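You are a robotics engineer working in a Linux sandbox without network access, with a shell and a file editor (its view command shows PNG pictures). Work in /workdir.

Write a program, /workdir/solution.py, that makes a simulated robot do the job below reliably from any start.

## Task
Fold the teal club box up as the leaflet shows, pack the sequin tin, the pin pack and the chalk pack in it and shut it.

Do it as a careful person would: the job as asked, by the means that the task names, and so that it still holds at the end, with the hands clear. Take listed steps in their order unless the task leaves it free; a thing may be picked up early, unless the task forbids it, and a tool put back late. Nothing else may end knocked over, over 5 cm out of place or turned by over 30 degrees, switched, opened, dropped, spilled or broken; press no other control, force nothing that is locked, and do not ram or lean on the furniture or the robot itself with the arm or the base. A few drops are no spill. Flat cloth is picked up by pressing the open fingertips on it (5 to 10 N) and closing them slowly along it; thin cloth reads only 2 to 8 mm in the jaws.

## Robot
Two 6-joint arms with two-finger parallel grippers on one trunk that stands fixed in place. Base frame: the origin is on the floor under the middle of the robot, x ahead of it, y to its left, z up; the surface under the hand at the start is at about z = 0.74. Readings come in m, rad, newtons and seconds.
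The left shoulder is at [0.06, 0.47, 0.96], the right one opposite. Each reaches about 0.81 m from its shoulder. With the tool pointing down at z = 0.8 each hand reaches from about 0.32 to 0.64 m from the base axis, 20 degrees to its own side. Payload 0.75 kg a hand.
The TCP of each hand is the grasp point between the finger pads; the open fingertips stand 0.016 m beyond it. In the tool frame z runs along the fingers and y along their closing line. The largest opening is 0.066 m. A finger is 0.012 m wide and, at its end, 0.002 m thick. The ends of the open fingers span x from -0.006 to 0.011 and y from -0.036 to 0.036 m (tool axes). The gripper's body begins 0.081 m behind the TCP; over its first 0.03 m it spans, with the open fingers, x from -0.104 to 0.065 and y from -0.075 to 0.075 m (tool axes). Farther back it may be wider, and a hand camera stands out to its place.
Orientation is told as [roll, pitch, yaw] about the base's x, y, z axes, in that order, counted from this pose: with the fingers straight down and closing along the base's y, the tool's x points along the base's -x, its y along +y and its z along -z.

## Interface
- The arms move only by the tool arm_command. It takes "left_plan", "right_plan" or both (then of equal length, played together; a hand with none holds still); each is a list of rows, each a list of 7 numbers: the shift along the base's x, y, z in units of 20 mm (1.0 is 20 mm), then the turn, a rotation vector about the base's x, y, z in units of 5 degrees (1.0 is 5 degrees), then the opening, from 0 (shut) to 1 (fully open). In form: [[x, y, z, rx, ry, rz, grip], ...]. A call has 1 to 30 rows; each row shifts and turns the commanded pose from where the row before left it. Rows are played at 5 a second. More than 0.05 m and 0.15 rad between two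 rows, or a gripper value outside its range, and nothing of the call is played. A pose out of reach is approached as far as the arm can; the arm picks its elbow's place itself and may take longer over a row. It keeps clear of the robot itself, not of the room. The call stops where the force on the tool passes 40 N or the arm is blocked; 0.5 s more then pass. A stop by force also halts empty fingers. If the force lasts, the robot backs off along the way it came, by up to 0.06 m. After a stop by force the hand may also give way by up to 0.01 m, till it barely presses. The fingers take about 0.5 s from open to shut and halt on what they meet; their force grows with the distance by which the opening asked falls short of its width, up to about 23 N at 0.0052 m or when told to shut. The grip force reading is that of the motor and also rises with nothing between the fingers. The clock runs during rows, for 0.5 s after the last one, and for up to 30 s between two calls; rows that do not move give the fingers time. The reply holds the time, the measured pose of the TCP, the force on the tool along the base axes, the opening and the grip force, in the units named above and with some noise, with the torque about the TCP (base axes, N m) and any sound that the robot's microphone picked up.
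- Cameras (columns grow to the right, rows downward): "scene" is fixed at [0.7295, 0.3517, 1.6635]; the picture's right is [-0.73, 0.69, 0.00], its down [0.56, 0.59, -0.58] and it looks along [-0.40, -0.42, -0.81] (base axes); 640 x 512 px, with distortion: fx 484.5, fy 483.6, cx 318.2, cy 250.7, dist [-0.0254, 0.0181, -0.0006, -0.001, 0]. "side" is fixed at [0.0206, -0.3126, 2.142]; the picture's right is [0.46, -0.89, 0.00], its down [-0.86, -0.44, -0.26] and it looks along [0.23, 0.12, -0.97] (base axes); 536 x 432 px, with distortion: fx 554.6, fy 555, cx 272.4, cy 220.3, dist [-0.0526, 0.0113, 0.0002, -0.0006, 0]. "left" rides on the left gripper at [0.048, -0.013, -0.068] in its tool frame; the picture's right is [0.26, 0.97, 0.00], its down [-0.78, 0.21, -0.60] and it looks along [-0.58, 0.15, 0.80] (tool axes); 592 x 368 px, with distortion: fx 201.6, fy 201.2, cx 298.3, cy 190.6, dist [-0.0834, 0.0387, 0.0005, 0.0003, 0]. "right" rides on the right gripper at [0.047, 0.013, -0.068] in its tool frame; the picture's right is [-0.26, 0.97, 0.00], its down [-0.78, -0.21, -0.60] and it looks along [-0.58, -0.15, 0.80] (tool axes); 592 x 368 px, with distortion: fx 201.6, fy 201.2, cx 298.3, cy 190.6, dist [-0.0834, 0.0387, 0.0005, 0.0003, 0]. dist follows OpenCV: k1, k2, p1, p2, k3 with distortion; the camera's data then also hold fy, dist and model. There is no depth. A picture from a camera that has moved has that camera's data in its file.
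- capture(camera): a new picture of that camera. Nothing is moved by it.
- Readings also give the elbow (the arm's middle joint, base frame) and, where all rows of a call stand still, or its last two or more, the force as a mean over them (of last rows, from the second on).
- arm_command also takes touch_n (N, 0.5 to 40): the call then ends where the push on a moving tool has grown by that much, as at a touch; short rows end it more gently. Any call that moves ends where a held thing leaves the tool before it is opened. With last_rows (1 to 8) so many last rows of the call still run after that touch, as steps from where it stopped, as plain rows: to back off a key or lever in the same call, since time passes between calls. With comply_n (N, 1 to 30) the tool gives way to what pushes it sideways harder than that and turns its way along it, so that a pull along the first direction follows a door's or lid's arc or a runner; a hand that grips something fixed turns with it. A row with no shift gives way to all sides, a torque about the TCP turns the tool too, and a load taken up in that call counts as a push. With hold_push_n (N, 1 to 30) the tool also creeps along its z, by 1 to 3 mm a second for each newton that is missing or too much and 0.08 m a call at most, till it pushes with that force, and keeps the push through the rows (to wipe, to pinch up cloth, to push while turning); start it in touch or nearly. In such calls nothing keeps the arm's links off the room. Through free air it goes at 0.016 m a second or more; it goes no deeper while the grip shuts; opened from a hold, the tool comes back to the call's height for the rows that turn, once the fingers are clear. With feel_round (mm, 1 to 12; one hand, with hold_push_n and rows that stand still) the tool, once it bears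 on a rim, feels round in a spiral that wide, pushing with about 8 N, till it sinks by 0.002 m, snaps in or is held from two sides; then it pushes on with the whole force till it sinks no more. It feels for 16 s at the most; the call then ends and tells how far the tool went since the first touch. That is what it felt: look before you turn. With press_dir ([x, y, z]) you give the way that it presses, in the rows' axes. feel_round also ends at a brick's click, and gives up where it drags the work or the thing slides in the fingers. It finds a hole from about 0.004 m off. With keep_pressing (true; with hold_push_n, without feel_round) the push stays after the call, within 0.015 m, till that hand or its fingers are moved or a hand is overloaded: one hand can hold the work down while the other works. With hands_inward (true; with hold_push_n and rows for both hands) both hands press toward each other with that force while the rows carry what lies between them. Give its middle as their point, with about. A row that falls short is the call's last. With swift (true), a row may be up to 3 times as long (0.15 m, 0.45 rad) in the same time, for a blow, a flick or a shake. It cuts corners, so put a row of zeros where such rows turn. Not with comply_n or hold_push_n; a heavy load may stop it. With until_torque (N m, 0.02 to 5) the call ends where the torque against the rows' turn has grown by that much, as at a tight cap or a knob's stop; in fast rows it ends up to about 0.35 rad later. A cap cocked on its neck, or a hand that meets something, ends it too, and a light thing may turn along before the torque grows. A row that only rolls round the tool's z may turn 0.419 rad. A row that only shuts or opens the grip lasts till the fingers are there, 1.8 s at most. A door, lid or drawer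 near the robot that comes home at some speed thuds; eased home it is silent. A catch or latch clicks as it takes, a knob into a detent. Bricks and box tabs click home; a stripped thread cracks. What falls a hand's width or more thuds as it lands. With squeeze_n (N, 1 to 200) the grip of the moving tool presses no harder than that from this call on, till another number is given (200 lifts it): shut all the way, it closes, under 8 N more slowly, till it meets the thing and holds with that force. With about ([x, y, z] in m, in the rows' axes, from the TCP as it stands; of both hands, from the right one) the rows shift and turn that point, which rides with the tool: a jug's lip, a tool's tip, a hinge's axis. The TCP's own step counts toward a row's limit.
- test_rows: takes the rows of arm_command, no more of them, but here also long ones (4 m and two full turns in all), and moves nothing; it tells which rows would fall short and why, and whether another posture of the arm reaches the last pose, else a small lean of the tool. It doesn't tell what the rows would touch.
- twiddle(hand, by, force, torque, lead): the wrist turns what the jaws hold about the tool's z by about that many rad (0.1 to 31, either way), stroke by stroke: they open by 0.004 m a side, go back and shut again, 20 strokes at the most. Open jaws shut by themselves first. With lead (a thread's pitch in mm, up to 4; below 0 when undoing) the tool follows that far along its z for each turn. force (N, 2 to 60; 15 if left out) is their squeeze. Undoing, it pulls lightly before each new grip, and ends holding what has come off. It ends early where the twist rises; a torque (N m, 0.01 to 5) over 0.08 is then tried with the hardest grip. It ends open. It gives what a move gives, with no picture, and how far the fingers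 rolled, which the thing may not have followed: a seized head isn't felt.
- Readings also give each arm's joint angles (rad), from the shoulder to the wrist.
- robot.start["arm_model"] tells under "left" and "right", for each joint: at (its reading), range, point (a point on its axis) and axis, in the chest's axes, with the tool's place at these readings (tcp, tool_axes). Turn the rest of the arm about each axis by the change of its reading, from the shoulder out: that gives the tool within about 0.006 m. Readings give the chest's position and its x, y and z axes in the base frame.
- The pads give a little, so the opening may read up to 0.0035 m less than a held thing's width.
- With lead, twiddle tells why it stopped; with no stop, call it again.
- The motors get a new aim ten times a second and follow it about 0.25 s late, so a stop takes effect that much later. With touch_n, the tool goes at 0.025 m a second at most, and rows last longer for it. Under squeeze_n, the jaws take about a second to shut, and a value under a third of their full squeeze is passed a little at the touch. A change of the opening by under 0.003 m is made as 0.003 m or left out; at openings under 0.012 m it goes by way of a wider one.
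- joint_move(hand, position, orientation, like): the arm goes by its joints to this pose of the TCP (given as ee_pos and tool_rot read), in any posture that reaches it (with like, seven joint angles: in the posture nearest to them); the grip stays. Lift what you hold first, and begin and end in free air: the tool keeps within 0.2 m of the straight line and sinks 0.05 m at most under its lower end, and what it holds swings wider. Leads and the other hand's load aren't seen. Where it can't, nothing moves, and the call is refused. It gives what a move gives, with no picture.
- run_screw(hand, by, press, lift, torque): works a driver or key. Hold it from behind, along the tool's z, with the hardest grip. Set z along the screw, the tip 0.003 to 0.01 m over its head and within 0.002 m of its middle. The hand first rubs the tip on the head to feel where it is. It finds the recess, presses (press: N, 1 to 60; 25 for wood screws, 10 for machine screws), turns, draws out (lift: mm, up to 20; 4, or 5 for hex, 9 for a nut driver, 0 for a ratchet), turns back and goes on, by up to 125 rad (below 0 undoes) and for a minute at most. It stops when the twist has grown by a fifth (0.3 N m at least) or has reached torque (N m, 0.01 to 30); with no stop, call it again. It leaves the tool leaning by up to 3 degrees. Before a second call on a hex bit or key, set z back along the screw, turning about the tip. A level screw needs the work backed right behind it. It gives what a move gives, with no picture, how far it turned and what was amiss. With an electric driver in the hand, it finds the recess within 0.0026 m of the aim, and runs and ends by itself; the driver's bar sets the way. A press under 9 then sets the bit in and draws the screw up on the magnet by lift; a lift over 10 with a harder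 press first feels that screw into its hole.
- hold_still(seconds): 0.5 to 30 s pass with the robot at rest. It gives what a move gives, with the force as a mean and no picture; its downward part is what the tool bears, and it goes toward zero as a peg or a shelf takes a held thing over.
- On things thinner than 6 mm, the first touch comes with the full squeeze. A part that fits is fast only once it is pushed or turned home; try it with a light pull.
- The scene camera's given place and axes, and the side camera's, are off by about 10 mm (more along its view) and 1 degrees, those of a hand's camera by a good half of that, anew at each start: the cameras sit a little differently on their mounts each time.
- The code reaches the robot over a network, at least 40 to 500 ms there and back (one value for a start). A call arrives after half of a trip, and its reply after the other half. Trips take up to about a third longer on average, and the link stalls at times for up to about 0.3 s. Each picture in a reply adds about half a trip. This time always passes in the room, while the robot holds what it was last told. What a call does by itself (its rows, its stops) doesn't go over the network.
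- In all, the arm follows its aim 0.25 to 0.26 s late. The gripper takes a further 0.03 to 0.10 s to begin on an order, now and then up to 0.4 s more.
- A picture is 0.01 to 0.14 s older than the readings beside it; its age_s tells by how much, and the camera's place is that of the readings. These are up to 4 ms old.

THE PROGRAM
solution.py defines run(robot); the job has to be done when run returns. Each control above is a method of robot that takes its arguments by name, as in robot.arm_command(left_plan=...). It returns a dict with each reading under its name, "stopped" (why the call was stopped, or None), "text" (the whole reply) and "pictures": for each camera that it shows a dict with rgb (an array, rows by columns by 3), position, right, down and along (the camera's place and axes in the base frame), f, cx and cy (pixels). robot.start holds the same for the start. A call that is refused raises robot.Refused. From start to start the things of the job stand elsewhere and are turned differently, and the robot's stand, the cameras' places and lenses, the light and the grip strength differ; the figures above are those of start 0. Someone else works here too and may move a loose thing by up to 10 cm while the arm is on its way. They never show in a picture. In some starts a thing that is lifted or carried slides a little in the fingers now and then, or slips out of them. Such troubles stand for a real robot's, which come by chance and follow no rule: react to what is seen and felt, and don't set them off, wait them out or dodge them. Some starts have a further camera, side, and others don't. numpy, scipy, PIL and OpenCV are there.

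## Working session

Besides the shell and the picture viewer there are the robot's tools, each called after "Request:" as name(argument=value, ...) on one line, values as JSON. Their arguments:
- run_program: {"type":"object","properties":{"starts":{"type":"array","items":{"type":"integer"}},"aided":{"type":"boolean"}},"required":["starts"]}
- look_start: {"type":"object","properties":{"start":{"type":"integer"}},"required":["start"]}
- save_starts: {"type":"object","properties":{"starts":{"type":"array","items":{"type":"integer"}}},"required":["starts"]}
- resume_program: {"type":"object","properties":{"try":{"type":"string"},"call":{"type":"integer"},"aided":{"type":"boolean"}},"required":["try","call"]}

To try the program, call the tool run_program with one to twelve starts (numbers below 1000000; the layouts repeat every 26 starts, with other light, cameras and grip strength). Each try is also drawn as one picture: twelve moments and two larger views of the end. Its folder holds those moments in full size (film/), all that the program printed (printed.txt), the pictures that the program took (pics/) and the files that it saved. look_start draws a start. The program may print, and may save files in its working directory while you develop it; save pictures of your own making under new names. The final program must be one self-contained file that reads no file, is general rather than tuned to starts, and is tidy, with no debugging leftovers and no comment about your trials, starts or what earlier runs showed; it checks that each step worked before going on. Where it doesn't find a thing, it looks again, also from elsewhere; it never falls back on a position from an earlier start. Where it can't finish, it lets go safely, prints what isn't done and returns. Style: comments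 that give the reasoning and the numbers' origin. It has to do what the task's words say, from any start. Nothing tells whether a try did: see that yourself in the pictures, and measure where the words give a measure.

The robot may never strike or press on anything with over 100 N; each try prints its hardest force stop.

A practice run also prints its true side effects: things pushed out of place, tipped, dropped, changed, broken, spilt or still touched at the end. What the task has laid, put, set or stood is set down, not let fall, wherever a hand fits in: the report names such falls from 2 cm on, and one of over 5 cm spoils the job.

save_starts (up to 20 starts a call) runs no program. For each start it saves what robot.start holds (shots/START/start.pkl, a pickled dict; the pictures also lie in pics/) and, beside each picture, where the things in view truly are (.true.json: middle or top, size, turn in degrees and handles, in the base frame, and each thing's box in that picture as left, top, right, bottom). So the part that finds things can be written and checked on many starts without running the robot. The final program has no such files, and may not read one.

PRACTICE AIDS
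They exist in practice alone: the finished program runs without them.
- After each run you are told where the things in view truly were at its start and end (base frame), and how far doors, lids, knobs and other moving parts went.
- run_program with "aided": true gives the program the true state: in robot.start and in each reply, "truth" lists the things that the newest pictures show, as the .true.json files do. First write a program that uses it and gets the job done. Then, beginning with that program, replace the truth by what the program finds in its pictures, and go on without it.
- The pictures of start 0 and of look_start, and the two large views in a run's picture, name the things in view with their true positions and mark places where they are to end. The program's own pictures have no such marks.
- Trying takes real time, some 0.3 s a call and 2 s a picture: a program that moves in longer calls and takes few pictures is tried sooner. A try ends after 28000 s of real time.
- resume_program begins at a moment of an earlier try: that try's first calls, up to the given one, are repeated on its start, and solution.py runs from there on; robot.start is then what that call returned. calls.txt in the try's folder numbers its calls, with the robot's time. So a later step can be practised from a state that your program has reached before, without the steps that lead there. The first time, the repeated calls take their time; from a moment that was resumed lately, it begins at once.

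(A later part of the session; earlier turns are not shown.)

Request:
resume_program(try="052_start23", call=224, aided=true)

```text
start 23: the program ran to its end; ended at 789 s after 29 calls; force stops 0; side effects: club box front is still touched; club box lid is still touched; picture: runs/053_start23/film.png
truly, at the start (base frame, m): teal club box middle [0.392, -0.147, 0.741], turned -6.0 degrees; sequin tin middle [0.557, -0.383, 0.75], turned -59.0 degrees; teal club box inside top [0.392, -0.145, 0.743], turned -6.0 degrees; pin pack middle [0.311, -0.419, 0.75], turned -86.0 degrees; chalk pack middle [0.303, 0.243, 0.749], turned -34.0 degrees; teal club box left lid wing middle [0.313, 0.071, 0.741], turned to 0.0 degrees (shut 90.0, open 0.0); teal club box left back ear middle [0.293, -0.031, 0.741], turned to 0.0 degrees (shut 90.0, open 0.0); teal club box lid middle [0.413, 0.058, 0.741], turned to 0.0 degrees (shut 90.0, open 0.0); teal club box back wall middle [0.403, -0.042, 0.741], turned to -0.0 degrees (shut 90.0, open 0.0); teal club box inner wall middle [0.376, -0.306, 0.741], turned to 0.0 degrees (shut 90.0, open 0.0); teal club box left side middle [0.282, -0.136, 0.741], turned to 0.0 degrees (shut 90.0, open 0.0); teal club box lid flap middle [0.423, 0.154, 0.741], turned to 0.0 degrees (shut 90.0, open 0.0); teal club box wall top middle [0.378, -0.28, 0.741], turned to -0.0 degrees (shut 90.0, open 0.0); teal club box front wall middle [0.381, -0.252, 0.741], turned to -0.0 degrees (shut 90.0, open 0.0); teal club box right front ear middle [0.491, -0.265, 0.741], turned to -0.0 degrees (shut 90.0, open 0.0); teal club box right lid wing middle [0.513, 0.051, 0.741], turned to 0.0 degrees (shut 90.0, open 0.0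)
truly, at the end (base frame, m): teal club box middle [0.411, -0.046, 0.742], turned 5.0 degrees; sequin tin middle [0.557, -0.383, 0.75], turned -59.0 degrees; pin pack middle [0.311, -0.419, 0.75], turned -86.0 degrees; chalk pack middle [0.284, 0.246, 0.749], turned -40.0 degrees; teal club box wall top middle [0.418, -0.125, 0.79], turned to 81.6 degrees (shut 90.0, open 0.0); teal club box front wall middle [0.418, -0.128, 0.766], turned to 89.5 degrees (shut 90.0, open 0.0); teal club box inner wall middle [0.417, -0.121, 0.767], turned to 97.4 degrees (shut 90.0, open 0.0); teal club box lid middle [0.41, -0.035, 0.812], turned to 76.8 degrees (shut 90.0, open 0.0); teal club box lid flap middle [0.416, -0.11, 0.815], turned to 100.7 degrees (shut 90.0, open 0.0); teal club box right lid wing middle [0.492, -0.036, 0.795], turned to 91.3 degrees (shut 90.0, open 0.0); teal club box left lid wing middle [0.328, -0.05, 0.795], turned to 87.8 degrees (shut 90.0, open 0.0); teal club box right side middle [0.497, -0.039, 0.766], turned to 89.6 degrees (shut 90.0, open 0.0); teal club box left side middle [0.325, -0.054, 0.766], turned to 89.9 degrees (shut 90.0, open 0.0); teal club box back wall middle [0.404, 0.037, 0.766], turned to 85.9 degrees (shut 90.0, open 0.0); club box leaflet middle [0.748, -0.107, 0.873], turned -90.0 degrees
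truly, parts that move: teal club box left lid wing turns from 90 (shut) to 0 (open) degrees: 0 at the start, 0 to 87.8 on the way, 87.8 at the end; teal club box left back ear turns from 90 (shut) to 0 (open) degrees: 0 at the start, 0 to 98.1 on the way, 94.2 at the end; teal club box lid turns from 90 (shut) to 0 (open) degrees: 0 at the start, 0 to 92.1 on the way, 76.8 at the end; teal club box back wall turns from 90 (shut) to 0 (open) degrees: -0 at the start, -0 to 90.7 on the way, 85.9 at the end; teal club box inner wall turns from 90 (shut) to 0 (open) degrees: 0 at the start, 0 to 97.4 on the way, 97.4 at the end; teal club box left side turns from 90 (shut) to 0 (open) degrees: 0 at the start, 0 to 89.9 on the way, 89.9 at the end; teal club box lid flap turns from 90 (shut) to 0 (open) degrees: 0 at the start, 0 to 101.1 on the way, 100.7 at the end; teal club box wall top turns from 90 (shut) to 0 (open) degrees: -0 at the start, -0 to 81.6 on the way, 81.6 at the end
```

```bash
cd /workdir; cat $(ls -d runs/*/ | tail -1)out.txt
```

```text
pair 4 6 1.9 left 1.0 0.9 50.03
stop 749s r tip -0.8 -90.7 32.0 | miss -0.8 -0.7 -1.5 | F -2 -1 0 |  | box 409.0 -44.0 4.8 0.0
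sweep 38 16 755s l tip -1.3 204.8 128.8 | miss -1.3 1.2 0.3 | F -2 2 -0 | 38.8 15.5 100.9 91.3 86.4 92.8 98.1
sweep 48 18 757s l tip -3.1 165.2 143.0 | miss -1.6 -0.6 0.7 | F -2 1 -0 | 50.8 17.2 100.9 91.3 86.4 92.8 98.1 | box 410.2 -46.2 4.7 0.0
sweep 61 21 759s l tip -3.3 126.7 150.2 | miss -2.8 -0.9 0.3 | F -2 2 1 | 62.5 20.1 100.9 91.3 86.4 92.8 98.1
sweep 73 23 762s l tip -3.3 91.4 143.3 | miss -2.7 0.3 -0.5 | F -0 3 1 | 73.7 22.9 100.9 91.3 86.4 92.8 98.0
sweep 85 26 764s l tip -3.2 61.0 128.6 | miss -2.6 0.4 -1.1 | F -2 3 0 | 85.3 25.4 100.9 91.3 86.4 92.8 98.0
sweep 91 36 766s l tip -2.7 36.9 114.2 | miss -1.9 1.2 -3.8 | F -2 4 1 | 90.6 35.6 100.9 91.3 86.4 92.8 98.0
sweep 91 51 768s l tip -2.6 15.3 102.7 | miss -1.2 2.3 -5.2 | F -1 3 2 | 90.7 51.8 100.9 91.3 87.6 93.4 98.0 | box 410.6 -45.5 4.8 2.0
sweep 91 66 770s l tip -1.5 -1.6 85.3 | miss 0.9 3.5 -5.6 | F -3 4 1 | 90.7 66.9 100.9 91.3 87.7 93.4 98.0 | box 411.6 -46.6 4.8 0.0
sweep 91 81 772s l tip -1.4 -16.6 61.8 | miss 0.9 3.3 -5.8 | F -2 4 2 | 90.7 83.7 100.8 91.3 87.8 93.4 98.0
sweep 91 90 774s l tip -0.7 -22.8 47.4 | miss 1.9 3.1 -3.7 | F -3 5 4 | 90.7 92.1 100.7 91.3 87.8 93.4 98.0
=== mark down call 247 774s
press 776s l tip -0.6 -23.2 47.0 | miss 2.0 2.6 -4.1 | F 1 1 6 | 90.7 92.1 100.7 91.3 87.8 93.4 98.0
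dwell 781s l tip -0.6 -23.2 47.0 | miss 2.0 2.6 -4.1 | F 1 2 8 | 90.7 92.1 101.1 91.3 87.8 93.4 98.0
ease 782s l tip 0.1 -25.2 57.6 | miss 1.9 0.7 2.5 | F 0 -1 -0 | 90.0 87.1 100.7 91.3 87.8 93.4 97.9
ease 784s l tip -1.1 -25.7 83.0 | miss 0.8 0.2 1.9 | F 0 -1 -1 | 86.4 77.7 100.7 91.3 87.8 93.4 94.2
wait 789s l tip -0.3 -27.3 85.9 | miss 1.5 -1.2 4.9 | F 1 -2 -1 | 86.0 76.8 100.7 91.3 87.8 92.2 94.2
box 411 -46 5.0 | front 90 top 82 inner 97 back 86 lid 77 flap 101 right side 90 right front ear 90 right back ear 92 right wing 91 left side 90 left front ear 90 left back ear 94 left wing 88
```

```bash
cd /workdir; ls; ls dev; wc dev/*.py
```

```text
__pycache__
dev
pics
runs
shots
solution.py
start0
a_kin.py
arms0.py
b.sh
b_rig.py
box0.py
c_box.py
cal1.py
cal2.py
cam.py
e_plan.py
exp0.py
f_hands.py
g_fold.py
grip1.py
k1.py
kin.py
lag1.py
lag2.py
lag3.py
lay.py
mont.py
o1.py
o_ear.py
o_map.py
o_map2.py
o_map3.py
o_rec.py
o_stiff.py
off.py
old
out.txt
outl.py
outl_lib.py
t5.py
t6.py
t7.py
t_job.py
util.py
x_dbg.py
  161  1115  7549 dev/a_kin.py
   35   139  1893 dev/arms0.py
  157   921  7866 dev/b_rig.py
   19    48  1541 dev/box0.py
   92   541  4324 dev/c_box.py
   20    56  1117 dev/cal1.py
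   38   120  2010 dev/cal2.py
   16    35   969 dev/cam.py
  153   953  7794 dev/e_plan.py
   23    89  1443 dev/exp0.py
  170   968  8468 dev/f_hands.py
  271  1924 14884 dev/g_fold.py
   20    82  1545 dev/grip1.py
   15    57   663 dev/k1.py
   36   115  1941 dev/kin.py
   10    33   432 dev/lag1.py
   19    59  1010 dev/lag2.py
   13    39   538 dev/lag3.py
   11    40   719 dev/lay.py
   15    50   751 dev/mont.py
    5    21   387 dev/o1.py
   18   107  1168 dev/o_ear.py
   15    92  1027 dev/o_map.py
   20   100  1256 dev/o_map2.py
   11    67   640 dev/o_map3.py
   11    22   493 dev/o_rec.py
   16    57   926 dev/o_stiff.py
   12    65   861 dev/off.py
   55   168  3171 dev/outl.py
   40   114  2437 dev/outl_lib.py
    4     7   108 dev/t5.py
   30   104  2143 dev/t6.py
   20    65  1587 dev/t7.py
   12    74   681 dev/t_job.py
   11    41   532 dev/util.py
   50   501  3854 dev/x_dbg.py
 1624  8989 88728 total
```

```bash
cd /workdir/dev; cat a_kin.py b_rig.py c_box.py
```

```text
import cv2
import numpy as np
from scipy.ndimage import map_coordinates
from scipy.optimize import least_squares
from scipy.spatial.distance import cdist
from scipy.spatial.transform import Rotation

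rad, deg, norm = np.radians, np.degrees, np.linalg.norm
MM = 1e-3
UP, ZERO = np.array([0., 0., 1.]), np.zeros(3)
TABLE = 0.74


def vec(*values):
    return np.array(values, float)


def unit(v):
    return v / (norm(v, axis=-1, keepdims=True) + 1e-12)


def spin(rotation_vector):
    return Rotation.from_rotvec(rotation_vector).as_matrix()


def turn_between(first, second):
    """The rotation vector, in base axes, that takes the first orientation to the second."""
    return Rotation.from_matrix(second @ np.swapaxes(first, -1, -2)).as_rotvec()


def about(axis, angle):
    """Rotation matrices about the coordinate axis 0, 1 or 2, for an array of angles."""
    i, j = (axis + 1) % 3, (axis + 2) % 3
    matrix = np.zeros(np.shape(angle) + (3, 3))
    matrix[..., axis, axis] = 1
    matrix[..., i, i] = matrix[..., j, j] = np.cos(angle)
    matrix[..., j, i] = np.sin(angle)
    matrix[..., i, j] = -np.sin(angle)
    return matrix


def steps(first, last, step):
    """Evenly spaced values from first to last, both included, at most step apart."""
    return np.linspace(first, last, int(np.ceil(np.abs(np.subtract(last, first)).max() / step - 1e-9)) + 1)


def tool_axes(pointing, closing):
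    """Tool orientation with the fingers along pointing and the jaws' line nearest to closing."""
    z = unit(pointing)
    y = unit(closing - z * (z @ closing))
    return np.column_stack([np.cross(y, z), y, z])


def level(azimuth):
    return vec(np.cos(rad(azimuth)), np.sin(rad(azimuth)), 0)


def leaning(heading, tilt):
    """The direction that is tilt degrees off straight down, toward the level direction heading."""
    return unit(heading * vec(1, 1, 0)) * np.sin(rad(tilt)) - UP * np.cos(rad(tilt))


# ---------------------------------------------------------------- the arms

# Link lengths and joint ranges as robot.start["arm_model"] gives them.
UPPER_ARM, ELBOW_OFFSET, FOREARM, TOOL = np.hypot(.3, .06), np.arctan2(.06, .3), .3, .1997
JOINT_LOW = vec(-3.054, -1.815, .035, -3.054, -1.833, -3.054)
JOINT_HIGH = vec(3.054, 1.2217, 3.107, 3.054, 2.199, 3.054)
FLANGE = np.array([[0, 0, 1.], [0, 1, 0], [-1, 0, 0]])
DOWN = np.diag([-1., 1, -1])
FULL_OPENING = .0659
FINGERTIP = vec(.0025, 0, .016)
TIP_HALF = vec(.0066, .0023)
# A finger's corners at its tip and 36 mm behind it, from the tip of its pad.
FINGER_CORNERS = np.array([[x, y, z] for xs, ys, z in (((-6.6, 6.6), (0, 2), 0), ((-17.5, 12.5), (0, 16), -36))
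                           for x in xs for y in ys]) * MM

# The servos: stiffness (N m / rad), the band in which friction holds a joint (rad),
# and the sag for each N m of the arm's own weight (rad).
STIFFNESS = vec(74, 220, 245, 62, 88, 12)
DEAD_BAND = rad([.22, .15, .33, .12, .1, .33])
LOAD_BAND = rad([0, .09, 0, 0, 0, 0])
SAG = rad([0, .14, .15, .6, .5, 0])

# The gripper as balls (x, y, z, radius; mm, tool axes). A finger's y counts from its pad.
FINGER_BALLS = np.array([[2, 2, 11, 4], [2, 4, 0, 7], [1, 8, -18, 11], [-9, 13, -40, 13], [12, 13, -40, 13],
                         [-13, 15, -60, 16], [16, 15, -58, 17]]) * MM
BODY_BALLS = np.array([[-2, y, -88, 21] for y in (-58, -29, 0, 29, 58)]
                      + [[-5, 0, -117, 31], [0, 0, -160, 32], [0, 0, -200, 30], [53, 0, -84, 22],
                         [-50, 0, -123, 15], [-87, -9, -116, 29], [-87, 9, -116, 29]]) * MM
LINK_SHARES = np.linspace(.15, 1, 7)[:, None]
BALL_RADII = np.r_[FINGER_BALLS[:, 3], FINGER_BALLS[:, 3], BODY_BALLS[:, 3], [.03] * 7, [.04] * 7]
FINGERS, TIPS = np.arange(len(BALL_RADII)) < 2 * len(FINGER_BALLS), BALL_RADII < .012


class Chain:
    """Kinematics of one arm. The left arm is the right one's mirror image. All work on arrays of poses."""

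    def __init__(self, name):
        self.name = name
        self.mirror = vec(1, -1 if name == 'left' else 1, 1)
        self.shoulder = vec(.06, -.47, .96) * self.mirror

    def links(self, q):
        """Elbow, wrist, TCP and tool axes for the joint angles q."""
        q = np.moveaxis(np.asarray(q), -1, 0)
        waist = about(2, q[0])
        elbow = (waist @ about(1, q[1] + ELBOW_OFFSET))[..., 2] * UPPER_ARM
        axes = waist @ about(1, q[1] + q[2] - np.pi / 2)
        wrist = elbow + axes[..., 0] * FOREARM
        axes = axes @ about(0, q[3]) @ about(1, q[4]) @ about(0, q[5]) @ FLANGE
        places = [p * self.mirror + self.shoulder for p in (elbow, wrist, wrist + axes[..., 2] * TOOL)]
        return *places, axes * np.outer(self.mirror, self.mirror)

    def pose(self, q):
        return self.links(q)[2:]

    def point(self, q, on_tool=FINGERTIP):
        place, axes = self.pose(q)
        return place + (axes @ np.asarray(on_tool)[..., None])[..., 0]

    def solve(self, place, axes):
        """Joint angles with the elbow up and the wrist bent down; a pose beyond reach gives a straight elbow."""
        axes = axes * np.outer(self.mirror, self.mirror)
        x, y, z = np.moveaxis((place - self.shoulder) * self.mirror - axes[..., 2] * TOOL, -1, 0)
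        span = np.clip(np.sqrt(x * x + y * y + z * z), .02, UPPER_ARM + FOREARM - 1e-9)
        q0 = np.arctan2(y, x)
        q1 = (np.arctan2(np.hypot(x, y), z) - ELBOW_OFFSET
              - np.arccos((UPPER_ARM ** 2 + span ** 2 - FOREARM ** 2) / (2 * UPPER_ARM * span)))
        q2 = ELBOW_OFFSET + np.arccos((span ** 2 - UPPER_ARM ** 2 - FOREARM ** 2) / (2 * UPPER_ARM * FOREARM))
        m = np.swapaxes(about(2, q0) @ about(1, q1 + q2 - np.pi / 2), -1, -2) @ axes @ FLANGE.T
        return np.stack([q0, q1, q2, np.arctan2(m[..., 1, 0], -m[..., 2, 0]), np.arccos(np.clip(m[..., 0, 0], -1, 1)),
                         np.arctan2(m[..., 0, 1], m[..., 0, 2])], -1)

    def torques(self, q, force, on_tool=FINGERTIP):
        """Joint torques with which a point of the tool pushes with that force."""
        here = self.point(q, on_tool)
        return np.stack([np.sum((self.point(q + nudge, on_tool) - here) * force, -1) / 1e-6
                         for nudge in np.eye(6) * 1e-6], -1)

    def weight(self, q):
        """The torques that the arm's own weight puts on the joints; its three links have 0.8, 0.7 and 0.9 kg."""
        def energy(angles):
            elbow, wrist, _, axes = self.links(angles)
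            return 9.81 * ((.8 * .7 + .7 * .45) * elbow + (.7 * .55 + .9) * wrist + .9 * .11 * axes[..., 2])[..., 2]
        return np.stack([(energy(q) - energy(q + nudge)) / 1e-6 for nudge in np.eye(6) * 1e-6], -1)

    def balls(self, q, opening):
        """Centres of the balls that stand for the arm, in the order of BALL_RADII."""
        elbow, wrist, place, axes = (a[..., None, :] if a.ndim == np.ndim(q) else a for a in self.links(q))
        finger = FINGER_BALLS[:, :3] + np.asarray(opening)[..., None, None] * vec(0, .5, 0)
        hand = [place + part @ np.swapaxes(axes, -1, -2) for part in (finger, finger * vec(1, -1, 1), BODY_BALLS[:, :3])]
        return np.concatenate(hand + [wrist + LINK_SHARES * (elbow - wrist),
                                      elbow + LINK_SHARES * (self.shoulder - elbow)], -2)


def joint_room(q):
    """The least room (rad) to a joint's limit, to the straight elbow or to the straight wrist, where control is poor."""
    low = np.maximum(JOINT_LOW, [-9, -9, ELBOW_OFFSET + .17, -2.2, .15, -9])
    high = np.minimum(JOINT_HIGH, [9, 9, 9, 2.2, 9, 9])
    return np.minimum(q - low, high - q).min(-1)


class Trouble(Exception):
    """A step could not be done; the text tells which."""


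class Path:
    """What one arm does row by row: its true joint angles, the torques it exerts there, and the jaws' opening."""

    def __init__(self, q, opening, torque=0.):
        self.q = np.atleast_2d(q)
        self.opening = np.broadcast_to(opening, len(self.q))
        self.torque = np.broadcast_to(torque, self.q.shape)

    def __len__(self):
        return len(self.q)

    def __add__(self, other):
        return Path(np.r_[self.q, other.q], np.r_[self.opening, other.opening], np.r_[self.torque, other.torque])

    def __getitem__(self, rows):
        return Path(self.q[rows], self.opening[rows], self.torque[rows])

    def held(self, rows):
        """The same with its last row kept up for so many more."""
        return self[np.minimum(np.arange(len(self) + rows), len(self) - 1)]


def pad(finger, opening):
    """The tip of the finger on the tool's +y (1) or -y side (-1), or the point between the tips (0)."""
    return FINGERTIP + np.multiply.outer(np.multiply(finger, opening), vec(0, .5, 0))


class Arm(Chain):
    """One arm with what is known of its errors. Its q is the true posture; its aim is in the readings' terms."""

    def __init__(self, name, reading):
        super().__init__(name)
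        self.zero = np.zeros(6)       # true joint angles less the readings
        self.mount = np.zeros(6)      # the hand camera's true place and turn less the given ones, in tool axes
        self.read(reading)
        self.aim = self.read_place, DOWN
        self.aim_doubt = vec(1, 0)    # how much of the next miss is put down to the aim's place and to its turn
        self.goal = Path(self.q, FULL_OPENING)
        self.heading = np.zeros(6)    # the way each joint last went, against its friction
        self.trim = np.zeros(6)

    def read(self, reading):
        self.read_place = vec(*reading[self.name + '_ee_pos'])
        self.read_axes = Rotation.from_euler('xyz', reading[self.name + '_tool_rot']).as_matrix() @ DOWN
        self.opening = reading[self.name + '_opening']
        self.force = vec(*reading[self.name + '_force'])

    @property
    def q(self):
        return self.solve(self.read_place, self.read_axes) + self.zero

    def postures(self, points, axes, opening, finger=0):
        """Joint angles at which a fingertip has its lowest corner at the points."""
        corner = np.abs(axes[..., 2, :2]) @ TIP_HALF[:, None] * UP
        return self.solve(points + corner - (axes @ pad(finger, opening)[..., None])[..., 0], axes)

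    def trace(self, points, axes, opening, force=ZERO, finger=0):
        """The path on which a fingertip passes the points and pushes with that force."""
        points = np.atleast_2d(points)
        q = self.postures(points, np.broadcast_to(axes, (len(points), 3, 3)), opening, finger)
        return Path(q, opening, self.torques(q, force, pad(finger, opening)))

    def tip(self, finger=0):
        """Where a fingertip's lowest corner is now."""
        return self.point(self.q, pad(finger, self.opening)) - np.abs(self.pose(self.q)[1][2, :2]) @ TIP_HALF * UP

    def rows(self, path):
        """The rows of arm_command for a path. Each joint is aimed past its goal by its sag, its friction and the
        twist that the wanted torque takes."""
        aims = []
        for q, change, torque, weight in zip(path.q, np.diff(np.r_[self.goal.q, path.q], axis=0), path.torque,
                                             self.weight(path.q)):
            # In a joint that stands still the friction fades, and the lead against it would turn into a push.
            fading = .3 if torque.any() and np.abs(change).max() < 1e-5 else 1
            self.heading = np.clip(self.heading * fading + change / rad(.08), -1, 1)
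            aims.append(q + torque / STIFFNESS + self.heading * (DEAD_BAND + LOAD_BAND * np.abs(weight)) - SAG * weight)
        places, axes = self.pose(aims - self.zero + self.trim)
        places, axes = np.r_[[self.aim[0]], places], np.r_[[self.aim[1]], axes]
        self.aim, self.goal = (places[-1], axes[-1]), path[-1:]
        return np.c_[np.diff(places, axis=0) / .02, deg(turn_between(axes[:-1], axes[1:])) / 5,
                     np.clip(path.opening / FULL_OPENING, 0, 1)]

    def learn_aim(self):
        """The true aim is not told at the start or after a stop. A miss in free air shows how far off ours is."""
        (place, axes), (goal, goal_axes) = self.pose(self.q), self.pose(self.goal.q[-1])
        self.aim = (self.aim[0] + self.aim_doubt[0] * (place - goal),
                    spin(self.aim_doubt[1] * turn_between(goal_axes, axes)) @ self.aim[1])
        self.aim_doubt = np.maximum(self.aim_doubt / (1 + self.aim_doubt), .08)


class Rig:
    """Both arms."""

    def __init__(self, robot):
        self.robot = robot
        self.reply = robot.start
        self.arms = {name: Arm(name, robot.start) for name in ('left', 'right')}

    def other(self, arm):
        return self.arms['left' if arm.name == 'right' else 'right']

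    def take(self, reply):
        self.reply = reply
        for arm in self.arms.values():
            arm.read(reply)

    def play(self, paths, **options):
        """Plays the arms' paths together and tells whether they ran to their end."""
        length = max(map(len, paths.values()))
        plans = {arm: arm.rows(path.held(length - len(path))) for arm, path in paths.items()}
        # A row may go 0.05 m and 0.15 rad, which is 2.5 and 1.72 in its units; longer ones are split.
        parts = np.ceil(np.max([np.maximum(norm(p[:, :3], axis=1) / 2.45, norm(p[:, 3:6], axis=1) / 1.68)
                                for p in plans.values()] + [np.ones(length)], axis=0)).astype(int)
        plans = {arm: np.repeat(np.c_[p[:, :6] / parts[:, None], p[:, 6]], parts, axis=0) for arm, p in plans.items()}
        for first in range(0, parts.sum(), 30):
            self.take(self.robot.arm_command(**{arm.name + '_plan': plan[first:first + 30].tolist()
                                                for arm, plan in plans.items()}, **options))
            if self.reply['stopped'] or 'out of reach' in self.reply['text']:
                log('STOP', (self.reply['stopped'] or str(odd(self.reply)))[:110])
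                for arm in self.arms.values():
                    arm.aim, arm.aim_doubt = (arm.read_place, arm.read_axes), vec(1, 1)
                    arm.goal = Path(arm.q, arm.goal.opening)
                return False
        record(self, paths)
        return True

    def jaws(self, arm, opening, **options):
        """Opens or shuts the jaws with the arm at rest."""
        row = [0] * 6 + [min(opening / FULL_OPENING, 1)]
        self.take(self.robot.arm_command(**{arm.name + '_plan': [row, row]}, **options))
        arm.goal = Path(arm.goal.q, opening, arm.goal.torque)

    def settle(self, arm, within=.6 * MM, tries=3):
        """Brings an arm that is in free air onto its goal."""
        for _ in range(tries):
            miss = arm.goal.q[-1] - arm.q
            if norm(arm.point(arm.goal.q[-1]) - arm.point(arm.q)) < within:
                break
            # A joint that has to turn back must cross its dead band first.
            back = (np.abs(miss) > rad(.06)) & (miss * arm.heading < 0)
            arm.heading = np.where(back, np.sign(miss), arm.heading)
            arm.trim = arm.trim + np.where(back, -.3, .8) * miss
            self.play({arm: arm.goal})


def swing(first, last, opening, pace=1.):
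    """The path straight through joint space; at pace 1 a row turns no joint by more than 0.09 rad, the wrist's roll by
    0.14 rad."""
    rows = np.ceil((np.abs(last - first) / vec(.08, .08, .09, .14, .12, .14)).max() / pace) + 1
    share = np.arange(1, rows + 1)[:, None] / rows
    return Path(first + (last - first) * share, opening)


# ---------------------------------------------------------------- the box

CARD = 3 * MM
CREASE_STOP = 140


def mirrored(outline):
    return [(-x, y) for x, y in outline[::-1]]


def symmetric(half):
    return half + mirrored(half)


# The flat blank in mm, measured from pictures: x to its right, y toward the lid, the origin in the base's middle.
# Each panel has its parent, a point on its crease, the direction away from the crease, and its outline.
PANELS = {
    'base': (None, (0, 0), (0, 1), symmetric([(86.5, -81.6), (86.5, 81.6)])),
    'front': ('base', (0, -81.6), (0, -1), symmetric([(85, -129.6), (85, -81.6)])),
    'top': ('front', (0, -129.6), (0, -1), symmetric([(83, -136.4), (83, -129.6)])),
    'inner': ('top', (0, -136.4), (0, -1), symmetric([(30, -182.5), (32, -185), (63, -185), (65, -182.5),
                                                      (81.5, -182.5), (81.5, -136.4)])),
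    'back': ('base', (0, 81.6), (0, 1), symmetric([(85, 81.6), (85, 129.6)])),
    'lid': ('back', (0, 129.6), (0, 1), symmetric([(82, 129.6), (82, 282.5)])),
    'flap': ('lid', (0, 282.5), (0, 1), symmetric([(77, 282.5), (65, 322)])),
    'right side': ('base', (86.5, 0), (1, 0), [(86.5, -78.3), (134.5, -78.3), (134.5, 78.3), (86.5, 78.3)]),
    'right front ear': ('right side', (88.5, -78.3), (0, -1),
                        [(88.5, -78.3), (88.5, -137), (122.5, -137), (133, -118), (133, -78.3)]),
    'right back ear': ('right side', (88.5, 78.3), (0, 1),
                       [(88.5, 78.3), (133, 78.3), (133, 113), (122.5, 132), (88.5, 132)]),
    'right wing': ('lid', (82, 0), (1, 0),
                   [(82, 132.5), (91, 140), (101, 150), (112, 162), (121, 177), (121, 261), (82, 276.5)]),
}
PANELS.update({name.replace('right', 'left'): (parent.replace('right', 'left'), (-crease[0], crease[1]),
                                               (-away[0], away[1]), mirrored(outline))
               for name, (parent, crease, away, outline) in PANELS.items() if 'right' in name})
OUTLINES = {name: np.array(panel[3]) * MM for name, panel in PANELS.items()}


class Box:
    """Where the box is (x, y of the base's middle, yaw in degrees) and how far each crease is folded (degrees)."""

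    def __init__(self, state):
        self.state = {name: 0. for name in PANELS} | state
        self.axes = about(2, rad(self.state['yaw']))
        self.middle = vec(self.state['x'], self.state['y'], TABLE + CARD / 2)
        self.pose = vec(*self.middle[:2], self.state['yaw'])
        self.frames = {'base': (self.axes, self.middle)}

    def changed(self, changes):
        return Box(self.state | changes)

    def change_to(self, pose):
        change = pose - self.pose
        return vec(*change[:2], (change[2] + 180) % 360 - 180)

    def frame(self, name):
        """Rotation and shift that take a panel from its place in the flat blank to the base frame."""
        if name not in self.frames:
            parent, crease, away, _ = PANELS[name]
            axes, shift = self.frame(parent)
            fold = about(1, -away[0] * rad(self.state[name])) if away[0] else about(0, away[1] * rad(self.state[name]))
            crease = vec(*crease, 0) * MM
            self.frames[name] = axes @ fold, shift + axes @ (crease - fold @ crease)
        return self.frames[name]

    def at(self, name, x, y, z=0):
        """The point of a panel at x, y of the flat blank, z off the card's middle toward its inner face (mm)."""
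        axes, shift = self.frame(name)
        return shift + axes @ vec(x, y, z) * MM

    def away(self, name):
        return self.frame(name)[0] @ vec(*PANELS[name][2], 0)

    def inward(self, name):
        return self.frame(name)[0][:, 2]

    def corners(self, name):
        axes, shift = self.frame(name)
        return OUTLINES[name] @ axes[:, :2].T + shift

    def distance(self, points, without=()):
        """Distance from the points to the nearest panel, each taken as the rectangle round it."""
        least = np.inf
        for name in PANELS.keys() - set(without):
            axes, shift = self.frame(name)
            local = (points - shift) @ axes
            inside = np.clip(local, [*OUTLINES[name].min(0), -CARD / 2], [*OUTLINES[name].max(0), CARD / 2])
            least = np.minimum(least, norm(local - inside, axis=-1))
        return least
```

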